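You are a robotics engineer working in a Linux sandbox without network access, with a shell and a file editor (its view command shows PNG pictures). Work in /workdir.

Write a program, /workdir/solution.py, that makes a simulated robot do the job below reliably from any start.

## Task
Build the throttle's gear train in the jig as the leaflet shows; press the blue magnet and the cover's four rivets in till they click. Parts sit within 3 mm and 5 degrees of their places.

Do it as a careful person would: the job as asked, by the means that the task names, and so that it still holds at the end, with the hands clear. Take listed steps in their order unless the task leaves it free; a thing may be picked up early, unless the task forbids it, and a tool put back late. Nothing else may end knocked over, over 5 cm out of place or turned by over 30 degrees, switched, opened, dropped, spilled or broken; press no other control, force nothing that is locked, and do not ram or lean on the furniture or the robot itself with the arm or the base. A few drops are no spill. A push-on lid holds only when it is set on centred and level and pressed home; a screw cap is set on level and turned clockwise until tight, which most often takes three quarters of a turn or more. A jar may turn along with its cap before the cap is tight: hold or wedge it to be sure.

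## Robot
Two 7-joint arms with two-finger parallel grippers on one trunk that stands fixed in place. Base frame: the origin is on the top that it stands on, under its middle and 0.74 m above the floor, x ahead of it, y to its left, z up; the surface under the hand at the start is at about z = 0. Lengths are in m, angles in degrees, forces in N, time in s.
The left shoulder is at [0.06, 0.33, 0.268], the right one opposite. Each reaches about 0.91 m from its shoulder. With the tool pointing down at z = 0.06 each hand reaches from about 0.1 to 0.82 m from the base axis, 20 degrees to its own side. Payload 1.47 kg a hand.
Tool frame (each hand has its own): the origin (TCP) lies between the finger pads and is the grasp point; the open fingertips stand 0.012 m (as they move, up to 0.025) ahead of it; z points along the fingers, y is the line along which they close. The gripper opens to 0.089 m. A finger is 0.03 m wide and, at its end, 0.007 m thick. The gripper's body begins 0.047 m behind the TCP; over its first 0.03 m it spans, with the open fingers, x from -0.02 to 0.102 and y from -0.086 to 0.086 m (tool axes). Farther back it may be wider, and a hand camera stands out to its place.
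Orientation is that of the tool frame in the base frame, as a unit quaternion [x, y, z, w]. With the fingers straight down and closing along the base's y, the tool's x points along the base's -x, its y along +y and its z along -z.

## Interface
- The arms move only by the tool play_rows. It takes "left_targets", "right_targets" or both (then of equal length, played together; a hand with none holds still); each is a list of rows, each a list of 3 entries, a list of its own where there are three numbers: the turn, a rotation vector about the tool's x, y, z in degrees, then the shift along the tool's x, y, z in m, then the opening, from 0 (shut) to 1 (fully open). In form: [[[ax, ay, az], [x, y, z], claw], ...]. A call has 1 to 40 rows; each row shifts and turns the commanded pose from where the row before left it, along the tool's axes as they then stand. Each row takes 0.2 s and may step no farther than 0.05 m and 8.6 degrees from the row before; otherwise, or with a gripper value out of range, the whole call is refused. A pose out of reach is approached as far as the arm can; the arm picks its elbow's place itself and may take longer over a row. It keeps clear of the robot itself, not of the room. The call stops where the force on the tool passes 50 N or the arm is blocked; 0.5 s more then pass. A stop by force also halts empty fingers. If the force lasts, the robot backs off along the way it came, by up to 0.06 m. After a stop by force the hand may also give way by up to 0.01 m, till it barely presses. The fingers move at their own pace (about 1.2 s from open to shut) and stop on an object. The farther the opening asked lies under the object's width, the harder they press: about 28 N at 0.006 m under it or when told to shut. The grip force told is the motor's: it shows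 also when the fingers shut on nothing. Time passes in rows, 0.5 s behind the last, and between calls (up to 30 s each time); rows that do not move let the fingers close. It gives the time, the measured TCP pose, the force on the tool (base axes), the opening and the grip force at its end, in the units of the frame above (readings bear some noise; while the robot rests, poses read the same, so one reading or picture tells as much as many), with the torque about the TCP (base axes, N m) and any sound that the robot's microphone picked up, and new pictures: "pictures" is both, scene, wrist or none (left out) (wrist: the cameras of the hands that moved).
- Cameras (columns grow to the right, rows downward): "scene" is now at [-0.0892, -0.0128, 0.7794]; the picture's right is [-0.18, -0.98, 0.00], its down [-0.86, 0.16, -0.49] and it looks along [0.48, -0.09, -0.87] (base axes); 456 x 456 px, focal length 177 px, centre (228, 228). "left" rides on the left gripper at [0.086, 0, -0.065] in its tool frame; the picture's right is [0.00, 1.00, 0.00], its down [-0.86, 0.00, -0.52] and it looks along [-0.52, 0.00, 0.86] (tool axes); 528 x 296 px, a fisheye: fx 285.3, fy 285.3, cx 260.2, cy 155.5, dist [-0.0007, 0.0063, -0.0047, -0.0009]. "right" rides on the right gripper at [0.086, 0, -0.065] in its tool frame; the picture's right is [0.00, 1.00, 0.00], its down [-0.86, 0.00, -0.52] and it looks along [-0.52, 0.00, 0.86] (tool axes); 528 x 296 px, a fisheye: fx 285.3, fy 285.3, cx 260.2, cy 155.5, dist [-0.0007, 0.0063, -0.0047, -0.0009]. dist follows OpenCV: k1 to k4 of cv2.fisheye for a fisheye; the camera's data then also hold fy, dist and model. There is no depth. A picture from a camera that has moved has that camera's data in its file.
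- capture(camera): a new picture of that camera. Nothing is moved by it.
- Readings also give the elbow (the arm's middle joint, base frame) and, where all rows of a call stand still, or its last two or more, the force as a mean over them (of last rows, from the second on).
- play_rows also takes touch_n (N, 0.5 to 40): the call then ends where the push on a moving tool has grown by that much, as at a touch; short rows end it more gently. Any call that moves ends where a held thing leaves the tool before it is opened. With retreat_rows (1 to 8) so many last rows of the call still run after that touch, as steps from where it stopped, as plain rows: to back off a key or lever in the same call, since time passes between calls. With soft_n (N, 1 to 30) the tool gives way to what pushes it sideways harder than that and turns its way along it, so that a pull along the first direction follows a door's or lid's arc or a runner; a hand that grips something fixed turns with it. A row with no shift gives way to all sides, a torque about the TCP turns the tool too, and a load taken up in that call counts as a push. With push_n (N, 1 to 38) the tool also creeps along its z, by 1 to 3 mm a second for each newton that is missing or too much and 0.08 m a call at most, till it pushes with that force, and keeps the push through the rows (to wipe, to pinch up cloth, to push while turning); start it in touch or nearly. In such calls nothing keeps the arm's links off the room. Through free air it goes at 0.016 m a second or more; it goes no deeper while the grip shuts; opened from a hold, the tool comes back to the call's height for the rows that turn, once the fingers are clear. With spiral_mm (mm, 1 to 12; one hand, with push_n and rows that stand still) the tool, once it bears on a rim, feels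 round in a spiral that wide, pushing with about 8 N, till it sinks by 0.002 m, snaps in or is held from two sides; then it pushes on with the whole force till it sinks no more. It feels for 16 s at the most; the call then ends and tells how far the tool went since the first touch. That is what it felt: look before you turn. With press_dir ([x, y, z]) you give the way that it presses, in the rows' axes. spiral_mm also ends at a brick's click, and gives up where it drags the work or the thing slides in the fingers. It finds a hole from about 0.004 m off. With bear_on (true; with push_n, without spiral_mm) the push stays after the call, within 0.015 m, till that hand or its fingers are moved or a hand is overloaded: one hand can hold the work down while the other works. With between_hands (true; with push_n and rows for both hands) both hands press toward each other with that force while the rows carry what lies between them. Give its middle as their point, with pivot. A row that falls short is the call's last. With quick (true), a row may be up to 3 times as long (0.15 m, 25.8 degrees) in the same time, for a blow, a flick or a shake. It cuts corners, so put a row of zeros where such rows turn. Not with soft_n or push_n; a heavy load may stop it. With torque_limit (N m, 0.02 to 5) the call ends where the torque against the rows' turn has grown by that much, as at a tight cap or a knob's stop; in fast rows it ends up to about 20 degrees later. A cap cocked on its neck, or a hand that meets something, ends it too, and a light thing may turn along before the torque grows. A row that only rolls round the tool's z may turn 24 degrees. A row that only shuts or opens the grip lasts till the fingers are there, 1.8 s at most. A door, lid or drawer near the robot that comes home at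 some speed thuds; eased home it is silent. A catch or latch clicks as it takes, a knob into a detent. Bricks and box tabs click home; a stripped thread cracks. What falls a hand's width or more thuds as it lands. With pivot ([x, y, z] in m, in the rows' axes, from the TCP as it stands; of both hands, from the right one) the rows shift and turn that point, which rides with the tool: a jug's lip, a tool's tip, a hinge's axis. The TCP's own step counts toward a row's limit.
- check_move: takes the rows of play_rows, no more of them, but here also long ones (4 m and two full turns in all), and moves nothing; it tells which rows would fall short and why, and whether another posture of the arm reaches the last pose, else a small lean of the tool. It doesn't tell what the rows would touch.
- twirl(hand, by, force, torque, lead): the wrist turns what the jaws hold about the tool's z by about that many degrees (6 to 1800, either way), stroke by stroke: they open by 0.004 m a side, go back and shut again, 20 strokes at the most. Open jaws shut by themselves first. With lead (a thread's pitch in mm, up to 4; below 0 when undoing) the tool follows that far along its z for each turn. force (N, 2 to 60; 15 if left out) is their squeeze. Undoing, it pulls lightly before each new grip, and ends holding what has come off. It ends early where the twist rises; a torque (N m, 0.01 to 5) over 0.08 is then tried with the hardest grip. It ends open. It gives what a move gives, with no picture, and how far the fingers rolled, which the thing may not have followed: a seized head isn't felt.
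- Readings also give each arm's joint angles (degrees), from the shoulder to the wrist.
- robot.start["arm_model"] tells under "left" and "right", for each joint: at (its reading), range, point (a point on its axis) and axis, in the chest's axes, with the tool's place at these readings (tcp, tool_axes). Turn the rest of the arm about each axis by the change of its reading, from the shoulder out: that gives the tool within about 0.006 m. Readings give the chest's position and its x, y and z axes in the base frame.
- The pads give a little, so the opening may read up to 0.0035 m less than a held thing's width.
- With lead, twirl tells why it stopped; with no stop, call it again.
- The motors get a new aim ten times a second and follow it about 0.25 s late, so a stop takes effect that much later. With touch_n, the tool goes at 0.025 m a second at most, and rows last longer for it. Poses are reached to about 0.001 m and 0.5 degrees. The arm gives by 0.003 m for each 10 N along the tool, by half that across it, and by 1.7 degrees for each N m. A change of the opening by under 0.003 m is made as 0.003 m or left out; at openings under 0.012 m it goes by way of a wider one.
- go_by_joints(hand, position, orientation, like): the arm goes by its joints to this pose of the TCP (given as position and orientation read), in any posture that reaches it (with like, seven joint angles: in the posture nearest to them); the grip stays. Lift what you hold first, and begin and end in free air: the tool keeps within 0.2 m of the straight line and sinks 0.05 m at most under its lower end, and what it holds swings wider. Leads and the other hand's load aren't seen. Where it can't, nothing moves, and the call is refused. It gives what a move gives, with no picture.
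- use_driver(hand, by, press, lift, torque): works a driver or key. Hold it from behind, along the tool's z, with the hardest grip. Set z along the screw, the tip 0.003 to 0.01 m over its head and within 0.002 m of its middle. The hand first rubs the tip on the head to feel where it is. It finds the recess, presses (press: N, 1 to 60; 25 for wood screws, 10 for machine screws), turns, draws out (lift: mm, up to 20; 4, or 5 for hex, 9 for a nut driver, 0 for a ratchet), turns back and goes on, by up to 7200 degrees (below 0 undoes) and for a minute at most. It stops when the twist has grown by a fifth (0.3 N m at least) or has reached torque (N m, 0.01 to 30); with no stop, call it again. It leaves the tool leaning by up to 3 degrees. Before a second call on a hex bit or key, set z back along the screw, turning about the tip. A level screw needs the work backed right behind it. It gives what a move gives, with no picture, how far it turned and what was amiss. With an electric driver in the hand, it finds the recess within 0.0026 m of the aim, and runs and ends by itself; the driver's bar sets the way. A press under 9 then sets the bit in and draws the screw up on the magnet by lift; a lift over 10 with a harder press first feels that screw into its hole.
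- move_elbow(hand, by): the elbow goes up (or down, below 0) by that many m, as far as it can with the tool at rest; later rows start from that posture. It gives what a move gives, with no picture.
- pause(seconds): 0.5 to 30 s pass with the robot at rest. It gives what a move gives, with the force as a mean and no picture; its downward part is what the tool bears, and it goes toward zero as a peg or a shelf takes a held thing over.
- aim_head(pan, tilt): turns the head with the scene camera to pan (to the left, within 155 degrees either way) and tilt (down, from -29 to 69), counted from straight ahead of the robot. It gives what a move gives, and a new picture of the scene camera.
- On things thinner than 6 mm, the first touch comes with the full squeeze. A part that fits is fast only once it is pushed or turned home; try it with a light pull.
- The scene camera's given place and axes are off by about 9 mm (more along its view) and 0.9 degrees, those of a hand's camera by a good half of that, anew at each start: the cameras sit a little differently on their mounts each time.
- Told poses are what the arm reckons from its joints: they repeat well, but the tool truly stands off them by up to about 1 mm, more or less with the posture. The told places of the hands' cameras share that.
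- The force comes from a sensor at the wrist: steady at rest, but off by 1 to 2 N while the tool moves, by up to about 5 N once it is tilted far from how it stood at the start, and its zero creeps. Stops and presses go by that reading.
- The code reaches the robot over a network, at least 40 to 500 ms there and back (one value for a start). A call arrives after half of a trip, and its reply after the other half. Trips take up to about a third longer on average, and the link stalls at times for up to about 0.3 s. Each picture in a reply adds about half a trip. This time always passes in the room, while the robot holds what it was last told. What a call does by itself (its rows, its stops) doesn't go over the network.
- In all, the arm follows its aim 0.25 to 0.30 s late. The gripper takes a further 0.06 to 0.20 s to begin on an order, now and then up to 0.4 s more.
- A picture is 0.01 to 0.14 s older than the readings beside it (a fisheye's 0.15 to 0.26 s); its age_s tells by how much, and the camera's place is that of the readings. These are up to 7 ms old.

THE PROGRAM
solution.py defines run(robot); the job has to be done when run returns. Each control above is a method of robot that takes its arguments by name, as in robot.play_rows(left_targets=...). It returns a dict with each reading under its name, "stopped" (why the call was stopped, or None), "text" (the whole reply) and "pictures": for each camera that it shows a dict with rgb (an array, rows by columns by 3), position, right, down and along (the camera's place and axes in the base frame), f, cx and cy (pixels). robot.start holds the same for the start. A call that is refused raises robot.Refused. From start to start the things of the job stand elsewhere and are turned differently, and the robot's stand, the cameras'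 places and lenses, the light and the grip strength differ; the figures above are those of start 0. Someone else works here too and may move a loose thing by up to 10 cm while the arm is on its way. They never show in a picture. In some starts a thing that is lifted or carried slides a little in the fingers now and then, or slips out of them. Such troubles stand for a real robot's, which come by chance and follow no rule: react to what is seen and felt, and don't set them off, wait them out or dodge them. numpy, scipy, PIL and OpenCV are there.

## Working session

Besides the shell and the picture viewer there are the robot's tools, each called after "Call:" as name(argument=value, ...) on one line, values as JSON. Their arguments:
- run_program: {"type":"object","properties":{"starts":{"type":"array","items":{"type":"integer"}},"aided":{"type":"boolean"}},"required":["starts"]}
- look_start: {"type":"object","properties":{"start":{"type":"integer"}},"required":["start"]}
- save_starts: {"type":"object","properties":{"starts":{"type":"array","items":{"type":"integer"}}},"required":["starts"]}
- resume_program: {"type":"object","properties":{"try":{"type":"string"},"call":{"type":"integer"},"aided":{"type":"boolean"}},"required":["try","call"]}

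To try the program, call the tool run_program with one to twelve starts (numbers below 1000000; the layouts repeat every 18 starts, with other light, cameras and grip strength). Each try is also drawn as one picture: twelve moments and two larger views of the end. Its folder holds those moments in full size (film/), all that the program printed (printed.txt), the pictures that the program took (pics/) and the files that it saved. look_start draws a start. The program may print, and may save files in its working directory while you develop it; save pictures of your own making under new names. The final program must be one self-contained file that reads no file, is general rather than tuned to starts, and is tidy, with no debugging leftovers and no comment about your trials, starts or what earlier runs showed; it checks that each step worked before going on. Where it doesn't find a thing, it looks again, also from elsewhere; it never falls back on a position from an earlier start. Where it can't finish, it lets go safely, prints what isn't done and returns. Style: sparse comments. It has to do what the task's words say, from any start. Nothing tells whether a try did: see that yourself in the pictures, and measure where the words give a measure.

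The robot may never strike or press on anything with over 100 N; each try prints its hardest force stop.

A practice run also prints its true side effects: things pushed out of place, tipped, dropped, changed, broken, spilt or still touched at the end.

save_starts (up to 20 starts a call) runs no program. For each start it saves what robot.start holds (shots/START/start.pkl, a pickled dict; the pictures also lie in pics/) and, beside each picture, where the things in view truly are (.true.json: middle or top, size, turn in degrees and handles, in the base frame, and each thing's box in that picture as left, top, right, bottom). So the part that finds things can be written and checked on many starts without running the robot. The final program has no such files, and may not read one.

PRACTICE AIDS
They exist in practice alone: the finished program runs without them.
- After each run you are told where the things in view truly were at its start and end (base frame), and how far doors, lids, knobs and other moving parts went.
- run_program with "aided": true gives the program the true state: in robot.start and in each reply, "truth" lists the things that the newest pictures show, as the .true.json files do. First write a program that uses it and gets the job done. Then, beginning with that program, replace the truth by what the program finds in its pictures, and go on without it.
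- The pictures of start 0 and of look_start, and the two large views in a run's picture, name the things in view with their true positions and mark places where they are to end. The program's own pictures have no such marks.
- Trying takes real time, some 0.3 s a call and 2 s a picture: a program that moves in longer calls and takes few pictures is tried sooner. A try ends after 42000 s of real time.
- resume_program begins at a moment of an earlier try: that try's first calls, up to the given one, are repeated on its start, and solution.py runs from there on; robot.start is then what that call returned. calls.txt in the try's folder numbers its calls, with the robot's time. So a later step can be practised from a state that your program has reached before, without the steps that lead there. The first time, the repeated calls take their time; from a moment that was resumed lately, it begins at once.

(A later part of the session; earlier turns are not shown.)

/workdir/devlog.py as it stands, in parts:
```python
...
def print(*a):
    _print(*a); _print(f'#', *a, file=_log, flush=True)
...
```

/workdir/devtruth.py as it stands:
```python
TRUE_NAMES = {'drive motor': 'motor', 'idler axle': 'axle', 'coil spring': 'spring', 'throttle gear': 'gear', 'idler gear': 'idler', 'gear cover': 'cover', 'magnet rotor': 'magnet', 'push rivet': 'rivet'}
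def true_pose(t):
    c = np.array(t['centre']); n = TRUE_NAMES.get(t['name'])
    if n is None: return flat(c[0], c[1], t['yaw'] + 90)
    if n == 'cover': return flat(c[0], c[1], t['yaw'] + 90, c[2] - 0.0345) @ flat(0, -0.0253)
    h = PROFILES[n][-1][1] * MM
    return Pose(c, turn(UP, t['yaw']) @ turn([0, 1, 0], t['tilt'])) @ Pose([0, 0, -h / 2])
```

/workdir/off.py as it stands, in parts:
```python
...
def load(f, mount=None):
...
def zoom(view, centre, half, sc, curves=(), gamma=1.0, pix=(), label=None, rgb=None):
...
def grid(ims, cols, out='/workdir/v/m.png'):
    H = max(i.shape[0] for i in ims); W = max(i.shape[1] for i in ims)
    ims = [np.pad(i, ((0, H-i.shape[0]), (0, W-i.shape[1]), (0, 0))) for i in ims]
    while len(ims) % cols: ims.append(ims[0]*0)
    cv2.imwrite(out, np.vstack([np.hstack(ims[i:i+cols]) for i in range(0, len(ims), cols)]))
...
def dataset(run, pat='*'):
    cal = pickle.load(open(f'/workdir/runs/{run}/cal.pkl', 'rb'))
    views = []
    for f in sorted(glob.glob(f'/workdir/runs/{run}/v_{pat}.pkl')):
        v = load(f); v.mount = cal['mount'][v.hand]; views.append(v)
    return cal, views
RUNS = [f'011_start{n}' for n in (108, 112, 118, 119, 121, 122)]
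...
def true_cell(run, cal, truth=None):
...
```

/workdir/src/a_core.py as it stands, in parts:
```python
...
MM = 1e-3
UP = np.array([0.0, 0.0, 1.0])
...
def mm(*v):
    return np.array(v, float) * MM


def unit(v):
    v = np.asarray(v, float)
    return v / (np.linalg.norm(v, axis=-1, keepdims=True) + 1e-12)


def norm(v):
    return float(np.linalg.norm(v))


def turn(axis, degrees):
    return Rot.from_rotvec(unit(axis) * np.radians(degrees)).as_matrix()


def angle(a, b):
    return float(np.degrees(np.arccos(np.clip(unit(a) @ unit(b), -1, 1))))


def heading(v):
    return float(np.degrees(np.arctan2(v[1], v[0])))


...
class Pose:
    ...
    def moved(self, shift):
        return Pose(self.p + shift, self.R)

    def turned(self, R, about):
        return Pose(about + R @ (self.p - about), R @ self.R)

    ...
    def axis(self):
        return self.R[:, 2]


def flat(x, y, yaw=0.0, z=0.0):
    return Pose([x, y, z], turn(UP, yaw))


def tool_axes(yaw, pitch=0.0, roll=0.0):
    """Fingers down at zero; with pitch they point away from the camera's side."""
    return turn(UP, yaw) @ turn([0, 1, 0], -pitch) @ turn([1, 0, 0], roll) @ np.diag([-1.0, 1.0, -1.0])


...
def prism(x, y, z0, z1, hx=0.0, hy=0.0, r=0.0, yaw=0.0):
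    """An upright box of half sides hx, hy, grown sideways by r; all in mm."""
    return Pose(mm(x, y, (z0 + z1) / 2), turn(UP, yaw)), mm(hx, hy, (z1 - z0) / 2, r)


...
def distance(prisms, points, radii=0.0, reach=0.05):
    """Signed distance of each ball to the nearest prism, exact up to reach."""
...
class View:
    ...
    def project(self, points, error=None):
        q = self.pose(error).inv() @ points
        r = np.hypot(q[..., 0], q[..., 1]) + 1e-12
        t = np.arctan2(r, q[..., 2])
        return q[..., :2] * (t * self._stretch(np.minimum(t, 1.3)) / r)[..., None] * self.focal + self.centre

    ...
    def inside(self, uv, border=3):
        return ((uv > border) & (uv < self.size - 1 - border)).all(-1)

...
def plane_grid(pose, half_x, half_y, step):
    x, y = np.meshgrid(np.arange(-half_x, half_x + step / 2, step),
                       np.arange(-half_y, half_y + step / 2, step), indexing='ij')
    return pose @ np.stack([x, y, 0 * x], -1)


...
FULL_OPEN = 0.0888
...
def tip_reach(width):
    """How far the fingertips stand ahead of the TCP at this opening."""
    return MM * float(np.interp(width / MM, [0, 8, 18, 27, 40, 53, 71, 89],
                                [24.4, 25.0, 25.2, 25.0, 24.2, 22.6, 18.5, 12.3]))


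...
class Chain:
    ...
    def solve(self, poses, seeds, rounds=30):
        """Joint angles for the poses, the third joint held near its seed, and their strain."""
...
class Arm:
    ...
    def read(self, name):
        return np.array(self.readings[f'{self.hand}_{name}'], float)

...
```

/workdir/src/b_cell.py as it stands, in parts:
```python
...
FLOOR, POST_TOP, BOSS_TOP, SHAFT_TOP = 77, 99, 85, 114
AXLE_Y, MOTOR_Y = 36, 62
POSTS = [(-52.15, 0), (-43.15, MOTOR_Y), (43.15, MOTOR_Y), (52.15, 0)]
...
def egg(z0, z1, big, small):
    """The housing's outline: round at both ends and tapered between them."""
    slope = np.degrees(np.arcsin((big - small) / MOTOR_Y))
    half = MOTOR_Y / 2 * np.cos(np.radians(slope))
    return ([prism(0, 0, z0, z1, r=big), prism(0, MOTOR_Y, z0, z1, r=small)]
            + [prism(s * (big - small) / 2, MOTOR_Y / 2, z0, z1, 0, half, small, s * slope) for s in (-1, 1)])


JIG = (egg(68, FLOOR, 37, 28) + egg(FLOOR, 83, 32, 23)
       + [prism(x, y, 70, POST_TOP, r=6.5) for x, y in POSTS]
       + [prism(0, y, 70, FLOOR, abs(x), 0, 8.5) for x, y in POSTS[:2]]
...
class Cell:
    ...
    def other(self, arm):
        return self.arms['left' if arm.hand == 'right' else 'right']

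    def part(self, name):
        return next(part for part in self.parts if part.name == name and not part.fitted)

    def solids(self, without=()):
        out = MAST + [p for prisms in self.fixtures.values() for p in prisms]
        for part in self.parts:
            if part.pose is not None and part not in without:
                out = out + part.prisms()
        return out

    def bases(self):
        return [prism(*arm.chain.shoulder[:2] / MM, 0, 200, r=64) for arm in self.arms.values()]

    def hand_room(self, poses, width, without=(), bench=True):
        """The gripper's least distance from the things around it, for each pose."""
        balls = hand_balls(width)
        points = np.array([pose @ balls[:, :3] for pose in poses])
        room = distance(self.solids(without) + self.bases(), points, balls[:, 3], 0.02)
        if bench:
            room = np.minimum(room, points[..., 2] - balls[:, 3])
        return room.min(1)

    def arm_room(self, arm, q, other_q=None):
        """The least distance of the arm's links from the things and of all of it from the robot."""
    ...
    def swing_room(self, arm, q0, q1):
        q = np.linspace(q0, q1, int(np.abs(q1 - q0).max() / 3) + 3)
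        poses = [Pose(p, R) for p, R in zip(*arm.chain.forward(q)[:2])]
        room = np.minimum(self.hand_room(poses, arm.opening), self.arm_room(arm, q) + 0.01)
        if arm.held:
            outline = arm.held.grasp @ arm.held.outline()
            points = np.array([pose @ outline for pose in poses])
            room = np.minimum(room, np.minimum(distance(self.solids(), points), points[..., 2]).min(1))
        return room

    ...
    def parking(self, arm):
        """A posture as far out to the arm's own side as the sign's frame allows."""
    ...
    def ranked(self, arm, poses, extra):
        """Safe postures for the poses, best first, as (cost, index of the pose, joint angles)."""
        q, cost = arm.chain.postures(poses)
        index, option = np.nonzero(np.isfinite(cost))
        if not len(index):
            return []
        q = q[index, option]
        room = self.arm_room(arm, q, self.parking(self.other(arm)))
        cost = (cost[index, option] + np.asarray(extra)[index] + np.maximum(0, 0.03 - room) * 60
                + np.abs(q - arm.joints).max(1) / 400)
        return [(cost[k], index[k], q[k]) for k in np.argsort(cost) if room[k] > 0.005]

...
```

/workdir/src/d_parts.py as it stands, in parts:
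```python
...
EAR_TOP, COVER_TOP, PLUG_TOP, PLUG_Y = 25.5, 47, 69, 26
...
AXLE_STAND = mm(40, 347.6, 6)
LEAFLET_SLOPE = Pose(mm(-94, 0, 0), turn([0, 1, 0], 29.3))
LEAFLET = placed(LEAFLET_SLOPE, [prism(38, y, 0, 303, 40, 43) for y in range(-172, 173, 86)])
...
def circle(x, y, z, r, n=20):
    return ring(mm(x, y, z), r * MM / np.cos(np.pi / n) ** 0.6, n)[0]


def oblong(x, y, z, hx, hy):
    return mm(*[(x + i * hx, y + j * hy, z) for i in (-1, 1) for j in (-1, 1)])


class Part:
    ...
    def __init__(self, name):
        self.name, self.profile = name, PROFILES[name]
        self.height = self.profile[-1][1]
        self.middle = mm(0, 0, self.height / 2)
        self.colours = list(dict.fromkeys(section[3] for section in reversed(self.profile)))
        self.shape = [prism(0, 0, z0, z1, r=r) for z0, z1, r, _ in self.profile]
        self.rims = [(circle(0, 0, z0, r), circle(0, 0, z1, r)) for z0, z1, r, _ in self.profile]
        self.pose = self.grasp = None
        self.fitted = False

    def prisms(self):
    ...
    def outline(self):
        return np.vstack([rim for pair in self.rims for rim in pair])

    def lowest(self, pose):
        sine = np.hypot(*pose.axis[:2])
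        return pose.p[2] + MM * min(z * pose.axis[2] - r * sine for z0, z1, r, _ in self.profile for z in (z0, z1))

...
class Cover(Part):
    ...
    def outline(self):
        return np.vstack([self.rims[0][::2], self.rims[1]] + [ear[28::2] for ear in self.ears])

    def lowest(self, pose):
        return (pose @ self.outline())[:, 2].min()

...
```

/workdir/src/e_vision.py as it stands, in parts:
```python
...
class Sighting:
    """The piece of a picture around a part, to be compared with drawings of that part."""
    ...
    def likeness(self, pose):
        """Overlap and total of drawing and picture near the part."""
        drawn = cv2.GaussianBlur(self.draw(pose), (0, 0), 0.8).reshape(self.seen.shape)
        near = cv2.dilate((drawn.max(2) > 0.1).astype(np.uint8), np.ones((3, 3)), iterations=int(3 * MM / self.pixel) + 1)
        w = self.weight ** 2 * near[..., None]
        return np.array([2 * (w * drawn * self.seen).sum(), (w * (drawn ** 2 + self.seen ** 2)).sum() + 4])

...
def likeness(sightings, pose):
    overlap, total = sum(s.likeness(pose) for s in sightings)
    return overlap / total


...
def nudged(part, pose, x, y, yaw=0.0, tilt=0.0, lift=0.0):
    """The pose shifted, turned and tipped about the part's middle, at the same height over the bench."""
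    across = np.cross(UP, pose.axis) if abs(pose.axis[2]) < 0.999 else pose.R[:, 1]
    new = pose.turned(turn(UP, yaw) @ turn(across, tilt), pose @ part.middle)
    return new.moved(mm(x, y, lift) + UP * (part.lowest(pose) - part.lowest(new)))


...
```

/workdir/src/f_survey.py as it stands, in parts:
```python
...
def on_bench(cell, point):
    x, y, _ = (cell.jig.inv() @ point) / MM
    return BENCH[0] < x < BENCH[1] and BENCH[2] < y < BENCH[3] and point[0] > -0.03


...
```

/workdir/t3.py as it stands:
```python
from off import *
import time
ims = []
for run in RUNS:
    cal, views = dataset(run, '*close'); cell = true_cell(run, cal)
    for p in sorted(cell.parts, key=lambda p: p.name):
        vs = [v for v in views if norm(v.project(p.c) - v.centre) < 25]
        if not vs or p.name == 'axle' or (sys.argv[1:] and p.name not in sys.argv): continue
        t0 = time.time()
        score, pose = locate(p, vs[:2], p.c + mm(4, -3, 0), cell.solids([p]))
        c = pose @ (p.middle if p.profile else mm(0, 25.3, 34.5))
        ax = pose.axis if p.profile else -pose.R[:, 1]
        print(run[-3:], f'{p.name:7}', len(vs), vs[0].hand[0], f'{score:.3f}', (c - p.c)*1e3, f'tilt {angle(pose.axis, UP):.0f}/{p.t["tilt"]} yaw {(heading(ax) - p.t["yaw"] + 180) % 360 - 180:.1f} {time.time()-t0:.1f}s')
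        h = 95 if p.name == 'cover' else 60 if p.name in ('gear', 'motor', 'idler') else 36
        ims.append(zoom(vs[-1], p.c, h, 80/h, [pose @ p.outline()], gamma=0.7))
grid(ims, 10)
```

```bash
cd /workdir
cat > src/g_grips.py <<'EOF'
# ---------------------------------------------------------------- choosing a grip

# Sections of a part's profile that the fingers may hold, with a cost for each.
HOLDS = {'motor': {1: 0}, 'axle': {0: 0}, 'spring': {0: 0}, 'gear': {1: 0, 0: 4}, 'magnet': {0: 0},
         'idler': {2: 0, 1: 4, 0: 4}, 'rivet': {1: 0, 0: 4}}
# Tilts at which a part may be put down to be taken anew, the best first.
LAYS = {'motor': (0, 90), 'axle': (90,), 'spring': (0,), 'gear': (0, 25, 45), 'magnet': (0, 90),
        'idler': (0, 42), 'rivet': (90,), 'cover': (0,)}
SPINS = range(0, 360, 15)
HOVER = 0.045


class Grip:
    """The tool's pose in the part's frame, and the turns about the part's axis at which to try it."""

    def __init__(self, tool, width, cost, spins):
        self.tool, self.width, self.cost, self.spins = tool, width, cost, spins


def levelled(pose):
    """The same pose of a round part, spun so that its y is level."""
    y = unit(np.cross(UP, pose.axis)) if abs(pose.axis[2]) < 0.9999 else pose.R[:, 1]
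    return Pose(pose.p, np.array([np.cross(y, pose.axis), y, pose.axis]).T)


def side_grip(part, section, pitch, pose):
    """The best place for the pads on a section, clear of the part's wider sections and the bench."""
    z0, z1, radius, _ = part.profile[section]
    R, width = tool_axes(0, pitch), 2 * radius * MM
    z, across, depth = (v.ravel() for v in np.meshgrid(np.arange(z0 + 1, z1, 0.5), np.arange(-13, 13.1), (4, 7)))
    tips = (np.outer(z, UP) - np.outer(across, R[:, 0]) + np.outer(depth, R[:, 2]))
    line = np.outer(np.arange(z0 + 0.25, z1, 0.5), UP)
    touch = []
    for error in (-1.3, 1.3):
        on_pad = (line + [error, 0, 0] - tips[:, None]) @ R
        touch.append(0.5 * ((np.abs(on_pad[..., 0]) < 14.5) & (on_pad[..., 2] < -0.3) & (on_pad[..., 2] > -30)).sum(1))
    touch = np.minimum(*touch)
    edge = np.array([(x, y * radius, -back) for x in np.linspace(-15, 15, 11) for y in (-1, 1) for back in (0, 8, 20)])
    points = (tips[:, None] + edge @ R.T) * MM
    wider = [solid for solid, other in zip(part.shape, part.profile) if other[2] > radius + 1]
    room = np.minimum(distance(wider, points), (pose @ points)[..., 2]).min(1)
    want = min(z1 - z0 - 1, 9 if part.name != 'axle' else 13)
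    score = np.minimum(touch, want) + 0.12 * points[..., 2].min(1) / MM - 0.02 * np.abs(across)
    score += 0.6 * np.minimum(room / MM, 2)
    score[(room < 0.9 * MM) | (touch < 0.45 * want)] = -np.inf
    best = score.argmax()
    if np.isfinite(score[best]):
        return Pose(tips[best] * MM - R[:, 2] * tip_reach(width), R), width, 0.5 * max(0, want - touch[best])


def grips(part):
    """The ways to hold the part as it lies, the best first."""
    out = []
    if not part.profile:
        for yaw, width, cost in ((0, 34, 0.7), (90, 19, 0), (180, 34, 0.7), (270, 19, 0)):
            for pitch in (0, -15, 15, -30, 30):
                R = tool_axes(yaw, pitch)
                tool = Pose(mm(0, PLUG_Y, 54 + abs(pitch) / 7) - R[:, 2] * tip_reach(width * MM), R)
                out.append(Grip(tool, width * MM, cost + abs(pitch) / 12, [0]))
        return sorted(out, key=lambda grip: grip.cost)
    upright = abs(part.pose.axis[2]) > 0.985
    for section, cost in HOLDS[part.name].items():
        for pitch in range(-165, 181, 15):
            for side in (0,) if upright else (0, 180):
                pose = part.pose @ flat(0, 0, side)
                slant = angle(pose.R @ tool_axes(0, pitch)[:, 2], -UP)
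                found = side_grip(part, section, pitch, pose) if slant < 78 else None
                if found:
                    spins = SPINS if upright else [side + k for k in (0, -20, 20, -45, 45, -70, 70)]
                    out.append(Grip(*found[:2], cost + found[2] + (slant / 50) ** 2 + (min(abs(pitch), 90) / 50) ** 2, spins))
    if abs(part.pose.axis[2]) < 0.45:
        width = part.height * MM
        for side in (1, -1):
            R = Rot.align_vectors([side * UP, part.pose.R.T @ -UP], [[0, 1, 0], UP], [100, 1])[0].as_matrix()
            for across in (0, -11, 11):
                tip = part.middle + R @ mm(across, 0, min(5, max(s[2] for s in part.profile) - 1.5))
                out.append(Grip(Pose(tip - R[:, 2] * tip_reach(width), R), width, 12 + abs(across) / 10, [0]))
    return sorted(out, key=lambda grip: grip.cost)


def stations(cell, part, tools, width, margins, rises, costs, arms, without=()):
    """For each arm the best of these tool poses that it can come down to: (cost, index, posture, opening)."""
    keep, openings, extra = [], [], []
    left = list(range(len(tools)))
    for k, margin in enumerate(margins):
        opening = min(max(width + 2 * margin, 0.013), FULL_OPEN)
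        down = tip_reach(width) - tip_reach(opening)
        room = np.full(len(left), 0.02)
        for rise, size in [(0, opening), (0, width + MM)] + [(rise, opening) for rise in rises]:
            free = np.flatnonzero(room > 0.7 * MM)
            if len(free):
                poses = [tools[left[i]].moved(UP * rise) for i in free]
                room[free] = np.minimum(room[free], cell.hand_room(poses, size, [part, *without]))
        for i, gap in zip(left, room):
            if gap > 0.7 * MM:
                keep.append(i)
                openings.append(opening)
                extra.append(costs[i] + 0.6 * k + 3 * max(0, 1 - gap / (5 * MM)) ** 2)
        left = [i for i, gap in zip(left, room) if gap < 3 * MM]
    best = {}
    for arm in arms if keep else ():
        for cost, k, q in cell.ranked(arm, [tools[i] for i in keep], extra)[:4]:
            high, strain = arm.chain.solve([tools[keep[k]].moved(UP * rises[-1])], [q], 16)
            if np.isfinite(strain[0]) and cell.arm_room(arm, high, cell.parking(cell.other(arm)))[0] > 0:
                best[arm] = (cost + 0.3 * strain[0], keep[k], high[0], openings[k])
                break
    return best


class Plan:
    def __init__(self, arm, grip, spin, posture, opening, target):
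        self.arm, self.grip, self.spin, self.posture, self.opening, self.target = arm, grip, spin, posture, opening, target


def plan_move(cell, part, targets, rise, without=(), most=np.inf):
    """The best arm and grip that take the part up and bring it down at one of the targets."""
    best = (np.inf, None)
    if part.profile:
        part.pose = levelled(part.pose)
    for grip in grips(part):
        if grip.cost > min(best[0] - 0.8, most):
            break
        tools = [part.pose @ flat(0, 0, spin) @ grip.tool for spin in grip.spins]
        tilts = [8 * tool.R[2, 1] ** 2 for tool in tools]
        picks = stations(cell, part, tools, grip.width, (6 * MM, 2.5 * MM), (0.012, 0.028, HOVER), tilts,
                         cell.arms.values(), without)
        tools = [pose @ grip.tool for pose, _ in targets]
        level = [k for k, tool in enumerate(tools) if tool.axis[2] < -0.2]
        if picks and level:
            puts = stations(cell, part, [tools[k] for k in level], grip.width, (2.5 * MM,), (rise / 3, rise),
                            [targets[k][1] for k in level], picks, without)
            for arm, (cost, k, _, _) in puts.items():
                pick_cost, spin, posture, opening = picks[arm]
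                total = grip.cost + pick_cost + cost + 3 * part.failures.count((arm.hand, round(grip.cost, 2)))
                if total < best[0]:
                    best = (total, Plan(arm, grip, grip.spins[spin], posture, opening, targets[level[k]][0]))
    return best[1]
EOF
python3 - <<'EOF'
s = open('/workdir/src/d_parts.py').read()
s = s.replace("        self.fitted = False\n", "        self.fitted, self.failures = False, []\n")
s = s.replace("LEAFLET_SLOPE =", '''# Where each part goes: x, y, and the height of its foot when it first meets the jig and when it is home.
SEATS = {'motor': (0, MOTOR_Y, FLOOR, 43), 'axle': (0, AXLE_Y, BOSS_TOP, 71), 'spring': (0, 0, SHAFT_TOP, FLOOR),
         'gear': (0, 0, SHAFT_TOP, 89), 'magnet': (0, 0, SHAFT_TOP, 105), 'idler': (0, AXLE_Y, 117, BOSS_TOP),
         'cover': (0, 0, 118, FLOOR), 'rivet': (0, 0, 102.5, 86.5)}
LEAFLET_SLOPE =''', 1)
open('/workdir/src/d_parts.py', 'w').write(s)
s = open('/workdir/src/b_cell.py').read()
s = s.replace("""    def hand_room(self, poses, width, without=(), bench=True):""", """    def hand_room(self, poses, width, without=()):""")
s = s.replace("""        if bench:
            room = np.minimum(room, points[..., 2] - balls[:, 3])
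        return room.min(1)""", """        return np.minimum(room, points[..., 2] - balls[:, 3]).min(1)""")
s = s.replace("self.hand_room(poses, arm.opening)", "self.hand_room(poses, arm.width)")
open('/workdir/src/b_cell.py', 'w').write(s)
EOF
cat > t5.py <<'EOF'
from off import *
import time, json
def layout(n):
    T = {}
    for f in glob.glob(f'/workdir/shots/{n}/pics/*.true.json'):
        d = json.load(open(f)); d = d if isinstance(d, list) else d.get('things', d)
        for t in d: T[t['name'], tuple(t['centre'])] = t
    T = list(T.values()); ax = next(t for t in T if 'axle' in t['name'])
    jig = flat(*ax['centre'][:2], ax['yaw'] + 90) @ flat(-0.04, -0.3476)
    cell = true_cell(f'start{n}', dict(jig=dict(right=(jig.p, jig.R)), truth=T))
    for p in cell.parts:
        if p.profile and p.t['tilt'] % 180:
            p.pose = p.pose.turned(turn(UP, 180 if p.t['tilt'] == 90 else {42: 197, 109: -38}[p.t['tilt']]), p.c)
        if p.name != 'axle' and p.lowest(p.pose) < 0.002: p.pose = p.pose.moved(-UP * p.lowest(p.pose))
    return cell
if __name__ == '__main__':
  for n in [int(a) for a in sys.argv[1:]] or range(18):
    cell = layout(n); out = []; posts = list(POSTS); t0 = time.time()
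    for name in ['motor', 'axle', 'spring', 'gear', 'magnet', 'idler', 'cover'] + 4*['rivet']:
        try: p = cell.part(name)
        except StopIteration: continue
        x, y, entry, home = SEATS[name]
        if name == 'rivet': x, y = posts.pop(0)
        seat = cell.jig @ Pose(mm(x, y, home)); rel = seat.moved(UP * {'rivet': 9, 'magnet': 3}.get(name, 0) * MM)
        plan = plan_move(cell, p, [(rel @ flat(0, 0, s), 0) for s in (SPINS if p.profile else [0])], 0.04, most=3.9)
        if plan:
            pitch = np.degrees(np.arcsin(plan.grip.tool.R[2, 0])) * -1
            out.append(f"{name[:3]}:{plan.arm.hand[0]}{pitch:.0f}" + ('n' if plan.opening - plan.grip.width < 0.008 else ''))
        else: out.append(f'{name.upper()}!')
        p.pose = seat; p.fitted = True
    print(n, ' '.join(out), f'{time.time()-t0:.0f}s', flush=True)
EOF
timeout 570 python3 t5.py 6 0
```

```text
6 MOTOR! axl:l-0 SPRING! gea:r-15 mag:r-15 idl:r-0 cov:l-0 riv:r45 riv:l30 riv:l-60 riv:l45 9s
0 MOTOR! axl:l-0 SPRING! gea:r-15 mag:r-0 idl:l-15 cov:r-0 RIVET! riv:r60 RIVET! riv:l45 9s
```

```bash
cd /workdir && python3 - <<'EOF'
s = open('/workdir/src/b_cell.py').read()
s = s.replace("""JIG = (egg(68, FLOOR, 37, 28) + egg(FLOOR, 83, 32, 23)
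""", '''def wall(z0, z1, big, small):
    """A thin wall along that outline."""
    corners = ([(big * np.cos(a), big * np.sin(a)) for a in np.radians(np.linspace(172, 368, 7))]
               + [(small * np.cos(a), MOTOR_Y + small * np.sin(a)) for a in np.radians(np.linspace(8, 172, 5))])
    pairs = zip(np.array(corners), np.roll(corners, -1, 0))
    return [prism(*(a + b) / 2, z0, z1, norm(b - a) / 2, 0, 1.4, heading(b - a)) for a, b in pairs]


JIG = (egg(68, FLOOR, 37, 28) + wall(FLOOR, 83, 31.5, 22.5)
''')
open('/workdir/src/b_cell.py', 'w').write(s)
s = open('/workdir/src/g_grips.py').read()
s = s.replace("""                    out.append(Grip(*found[:2], cost + found[2] + (slant / 50) ** 2 + (min(abs(pitch), 90) / 50) ** 2, spins))""",
"""                    awkward = (slant / 50) ** 2 + (min(abs(pitch), 90) / 50) ** 2 + 1.2 * (pitch != 0)
                    out.append(Grip(*found[:2], cost + found[2] + awkward, spins))""")
s = s.replace("cost + abs(pitch) / 12", "cost + abs(pitch) / 9")
s = s.replace("""        down = tip_reach(width) - tip_reach(opening)
""", "")
s = s.replace("{1: 0, 0: 4}", "{1: 0, 0: 6}").replace("{2: 0, 1: 4, 0: 4}", "{2: 0, 1: 6, 0: 6}").replace("width, 12 + abs", "width, 14 + abs")
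open('/workdir/src/g_grips.py', 'w').write(s)
s = open('/workdir/t5.py').read()
s = s.replace("""        if name == 'rivet': x, y = posts.pop(0)
        seat = cell.jig @ Pose(mm(x, y, home)); rel = seat.moved(UP * {'rivet': 9, 'magnet': 3}.get(name, 0) * MM)
        plan = plan_move(cell, p, [(rel @ flat(0, 0, s), 0) for s in (SPINS if p.profile else [0])], 0.04, most=3.9)
""", """        seats = [cell.jig @ Pose(mm(x, y, home)) for x, y in (posts if name == 'rivet' else [(x, y)])]
        up = UP * {'rivet': 9, 'magnet': 3, 'motor': 2}.get(name, 0) * MM
        plan = plan_move(cell, p, [(seat.moved(up) @ flat(0, 0, s), 0) for seat in seats for s in (SPINS if p.profile else [0])], 0.04, most=5.9)
        k = np.argmin([norm(s.p - plan.target.p) for s in seats]) if plan else 0; seat = seats[k]
        if name == 'rivet': out.append('P%d' % POSTS.index(posts.pop(k)))
""")
open('/workdir/t5.py', 'w').write(s)
EOF
(timeout 570 python3 t5.py 0 1 2 3 4 5 6 7 8 > v/a.txt &  timeout 570 python3 t5.py 9 10 11 12 13 14 15 16 17 > v/b.txt; wait); cat v/a.txt v/b.txt
```

```text
0 mot:r-0 axl:l-0 spr:r-0 gea:r-0 mag:r-0 idl:l-0 cov:r-0 P0 RIVET! P2 riv:r60 P1 RIVET! P3 riv:l45 8s
1 mot:l-0 axl:l-0 gea:r-0 mag:l-0n idl:l-0 cov:l-0 P0 RIVET! P1 RIVET! P3 riv:r15 P2 RIVET! 6s
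2 mot:r-0 axl:l-0 spr:l-0 gea:l-0 mag:r-0 idl:r-0 cov:r-0 P0 riv:l30 P2 riv:l-60 P3 riv:r45 P1 riv:l30 7s
3 mot:l-0 axl:l-0 spr:l30 gea:l-0 mag:l-0 idl:r-0 cov:l-0 P2 riv:r60 P0 RIVET! P3 riv:r45 P1 RIVET! 6s
4 mot:l-0 axl:l-0 spr:r-0 gea:r-0 mag:r-0 idl:l-0 cov:l-0 P3 riv:l45 P0 riv:r45 P1 RIVET! P2 RIVET! 7s
5 mot:l-0 axl:l-0 spr:l30 gea:l-0 mag:r-0 idl:r-0 cov:r-0 P3 riv:r45 P0 riv:r60 P1 riv:r15 P2 riv:l60 9s
6 mot:l-0 axl:l-0 spr:r-0 gea:r-0 mag:r-15 idl:r-0 cov:l-0 P3 riv:r45 P0 riv:l30 P2 riv:l-60 P1 riv:l45 10s
7 mot:l-0 axl:r-0 spr:r-0 gea:l30 mag:r-0 idl:r-0 cov:r-0 P0 RIVET! P1 RIVET! P2 riv:l60 P3 riv:r45 8s
8 mot:r-0 axl:l-0 spr:r-0 gea:l30 mag:l-0 idl:r-0 cov:l-0 P0 RIVET! P1 riv:r15 P2 riv:r-60 P3 riv:r60 9s
9 mot:r-0 axl:l-0 spr:l15 gea:r-0 mag:r-0 idl:r-0 cov:r-0 P0 RIVET! P2 riv:l45 P3 riv:l-60 P1 riv:l60 9s
10 mot:r-0 axl:r-0 spr:r-0 gea:l30 mag:l-0 idl:r-0 cov:r-0 P2 riv:l60 P3 riv:r60 P0 riv:r60 P1 RIVET! 7s
11 mot:l-0 axl:l-0 spr:r-0 gea:l30 mag:r-0 idl:l30 cov:r15 P2 riv:r60 P3 riv:r45 P0 RIVET! P1 riv:l60 8s
12 mot:l-0 axl:r-0 spr:r-0 gea:l15 mag:r-0 idl:l30 cov:r-0 P0 RIVET! P1 RIVET! P2 riv:r-60 P3 riv:r45 7s
13 mot:l-0 axl:l-0 spr:r-0 GEAR! mag:r-0 idl:r-0 cov:l-0 P0 RIVET! P1 RIVET! P2 riv:r-60 P3 riv:r15 7s
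14 mot:r-0 axl:l-0 spr:l-0 gea:l-0 mag:l-0 idl:r-0 cov:r-0 P0 riv:r15 P1 riv:l45 P2 RIVET! P3 RIVET! 8s
15 mot:r-0 axl:l-0 spr:r-0 gea:l-0 mag:r-0 idl:l-0 cov:l-0 P0 riv:r30 P1 RIVET! P2 RIVET! P3 RIVET! 7s
16 mot:l30 axl:l-0 spr:l-0 gea:r-0 mag:l-15 idl:r-60 cov:l-0 P3 riv:r60 P2 riv:l60 P0 riv:l45 P1 riv:r60 10s
17 mot:l30 axl:l-0 spr:r-0 gea:l30 mag:l-0 idl:l-0 cov:r-0 P3 riv:r15 P0 RIVET! P1 RIVET! P2 riv:l60 9s
```

```bash
cd /workdir && python3 - <<'EOF'
s = open('/workdir/src/g_grips.py').read()
s = s.replace('''def grips(part):
    """The ways to hold the part as it lies, the best first."""''', '''def grips(part, lying):
    """The ways to hold the part when it lies like that, the best first."""''')
s = s.replace("upright = abs(part.pose.axis[2])", "upright = abs(lying.axis[2])").replace("pose = part.pose @ flat(0, 0, side)", "pose = lying @ flat(0, 0, side)")
s = s.replace("if abs(part.pose.axis[2]) < 0.45:", "if abs(lying.axis[2]) < 0.45:").replace("part.pose.R.T @ -UP", "lying.R.T @ -UP")
s = s[:s.index('class Plan:')] + '''class Plan:
    def __init__(self, cost, arm, grip, source, spin, posture, opening):
        self.cost, self.arm, self.grip, self.source = cost, arm, grip, source
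        self.spin, self.posture, self.opening = spin, posture, opening


def plan_move(cell, part, sources, targets, rise, without=(), most=np.inf):
    """The best arm and grip to bring the part from a source to a target; both are (pose, cost)."""
    best = None
    for grip in grips(part, sources[0][0]):
        if grip.cost > min(best.cost - 0.8 if best else np.inf, most):
            break
        options = [(pose, spin, cost) for pose, cost in sources for spin in grip.spins[:max(1, 24 // len(sources))]]
        tools = [pose @ flat(0, 0, spin) @ grip.tool for pose, spin, _ in options]
        costs = [8 * tool.R[2, 1] ** 2 + option[2] for tool, option in zip(tools, options)]
        picks = stations(cell, part, tools, grip.width, (6 * MM, 2.5 * MM), (0.012, 0.028, HOVER), costs,
                         cell.arms.values(), without)
        if picks:
            for arm, (cost, *_) in put_stations(cell, part, grip.tool, grip.width, targets, rise, picks, without).items():
                pick_cost, k, posture, opening = picks[arm]
                cost += grip.cost + pick_cost + 2 * part.failures.count((arm.hand, grip.name))
                if best is None or cost < best.cost:
                    best = Plan(cost, arm, grip, *options[k][:2], posture, opening)
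    return best


def put_stations(cell, part, tool, width, targets, rise, arms, without=()):
    return stations(cell, part, [pose @ tool for pose, _ in targets], width, (2.5 * MM,), (rise / 3, rise),
                    [cost for _, cost in targets], arms, without)


def free_places(cell, part, tilt, count=7):
    """Poses at that tilt on free spots of the bench, with costs that favour room and the middle."""
    spots = plane_grid(flat(0.33, 0, 0, 0.005), 0.18, 0.45, 0.03).reshape(-1, 3)
    spots = spots[[on_bench(cell, spot) for spot in spots]]
    room = np.minimum(*[distance(cell.solids([part]) + cell.bases(), spots + UP * z, reach=0.2) for z in (0, 0.06)])
    room -= np.linalg.norm(part.outline() - part.middle, axis=1).max()
    costs = 3 * np.maximum(0, 1 - room / 0.07) ** 2 + 100 * (room < 0.012) + (spots[:, 1] / 0.3) ** 2
    costs += (np.maximum(0, 0.22 - spots[:, 0]) / 0.08) ** 2
    out = []
    for _ in range(count):
        k = costs.argmin()
        for yaw in range(0, 360, 30):
            pose = Pose(R=turn(UP, yaw) @ turn([0, 1, 0], tilt))
            out.append((pose.moved((spots[k] - pose @ part.middle) * [1, 1, 0] - UP * part.lowest(pose)), costs[k]))
        costs = costs + 100 * (np.linalg.norm(spots - spots[k], axis=1) < 0.07)
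    return [(pose, cost) for pose, cost in out if cost < 100]
'''
s = s.replace("""        self.tool, self.width, self.cost, self.spins = tool, width, cost, spins
""", """        self.tool, self.width, self.cost, self.spins = tool, width, cost, spins
        self.name = (round(width / MM), round(angle(tool.axis, -UP) / 15))
""")
s = s.replace("""    left = list(range(len(tools)))
""", """    left = [k for k, tool in enumerate(tools) if tool.axis[2] < -0.2]
""")
open('/workdir/src/g_grips.py', 'w').write(s)

s = open('/workdir/src/b_cell.py').read()
s = s.replace("""                + np.abs(q - arm.joints).max(1) / 400)""", """                + np.abs(q - arm.joints).max(1) / 400 + (np.maximum(0, q[:, 0] - 35) / 35) ** 2)""")
open('/workdir/src/b_cell.py', 'w').write(s)

s = open('/workdir/src/d_parts.py').read()
s += '''

class Holder(Part):
    """The block that the axle stands in; its frame is the jig's."""

    def __init__(self):
        self.colours, self.middle = ['grey'], mm(40, 325, 15)

    def outline(self):
        return np.vstack([oblong(40, 315, 3, 25, 67), oblong(40, 315, 20, 25, 50)])

    def lowest(self, pose):
        return pose.p[2]

    def faces(self, eye):
        def level(z):
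            return np.vstack([circle(40 + x, 315 + y, z, 3, 8) for x in (-22, 22) for y in np.linspace(-47, 47, 5)])

        flange = np.vstack([oblong(40, 315, 3, 22, y) for y in (20, 45, 67)])
        return [(flange, 'grey', 1), (np.vstack([level(0), level(20)]), 'grey', 0.4), (level(20), 'grey', 1)]
'''
open('/workdir/src/d_parts.py', 'w').write(s)
EOF
cat > t6.py <<'EOF'
from off import *
ims = []
for run in RUNS:
    cal, views = dataset(run); cell = true_cell(run, cal); H = Holder()
    ax = next(p for p in cell.parts if p.name == 'axle')
    for v in sorted([v for v in views if v.inside(v.project(ax.c), 60)], key=lambda v: norm(v.eye - ax.c))[:2]:
        s = [Sighting(v, H, cell.jig, [x for x in cell.solids([ax]) if not any(x is y for y in cell.fixtures['racks'])])]
        pose = fit(s, lambda x: nudged(H, cell.jig, *x), [30, 30, 1])
        print(run, v.hand, f'{likeness(s, pose):.3f} d{norm(v.eye-ax.c):.2f} slant {angle(v.eye-ax.c, UP):.0f}', (pose @ AXLE_STAND - ax.c)[:2]*1e3, round(heading(pose.R[:,0]), 2))
        ims.append(zoom(v, pose @ mm(40, 335, 20), 80, 2.4, [pose @ np.vstack([f[0] for f in H.faces(0)[::2]]), pose @ circle(40, 347.6, 20, 3.5, 12), pose @ circle(40, 347.6, 52, 3, 12)], gamma=0.8))
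grid(ims, 4)
EOF
python3 t6.py
```

```text
011_start108 right 0.990 d0.18 slant 1 [ 0.54 -2.36] 0.09
011_start108 right 0.978 d0.18 slant 40 [ 1.23 -3.18] -1.32
011_start112 right 0.985 d0.16 slant 3 [-0.81 -2.94] 0.43
011_start112 left 0.969 d0.38 slant 7 [ 1.45 -2.29] 0.06
011_start118 right 0.973 d0.17 slant 1 [ 0.32 -2.24] 45.89
011_start118 right 0.962 d0.17 slant 39 [ 2.12 -1.39] 45.51
011_start119 right 0.980 d0.18 slant 1 [-0.49 -2.71] 0.92
011_start119 left 0.980 d0.39 slant 7 [ 0.46 -1.49] 0.53
011_start121 right 0.983 d0.17 slant 1 [-1.25 -1.56] 0.63
011_start121 right 0.959 d0.17 slant 39 [-2.3  -3.32] -0.06
011_start122 left 0.980 d0.16 slant 23 [ 0.82 -4.31] -0.48
011_start122 left 0.972 d0.16 slant 44 [ 0.74 -4.21] 0.23
```

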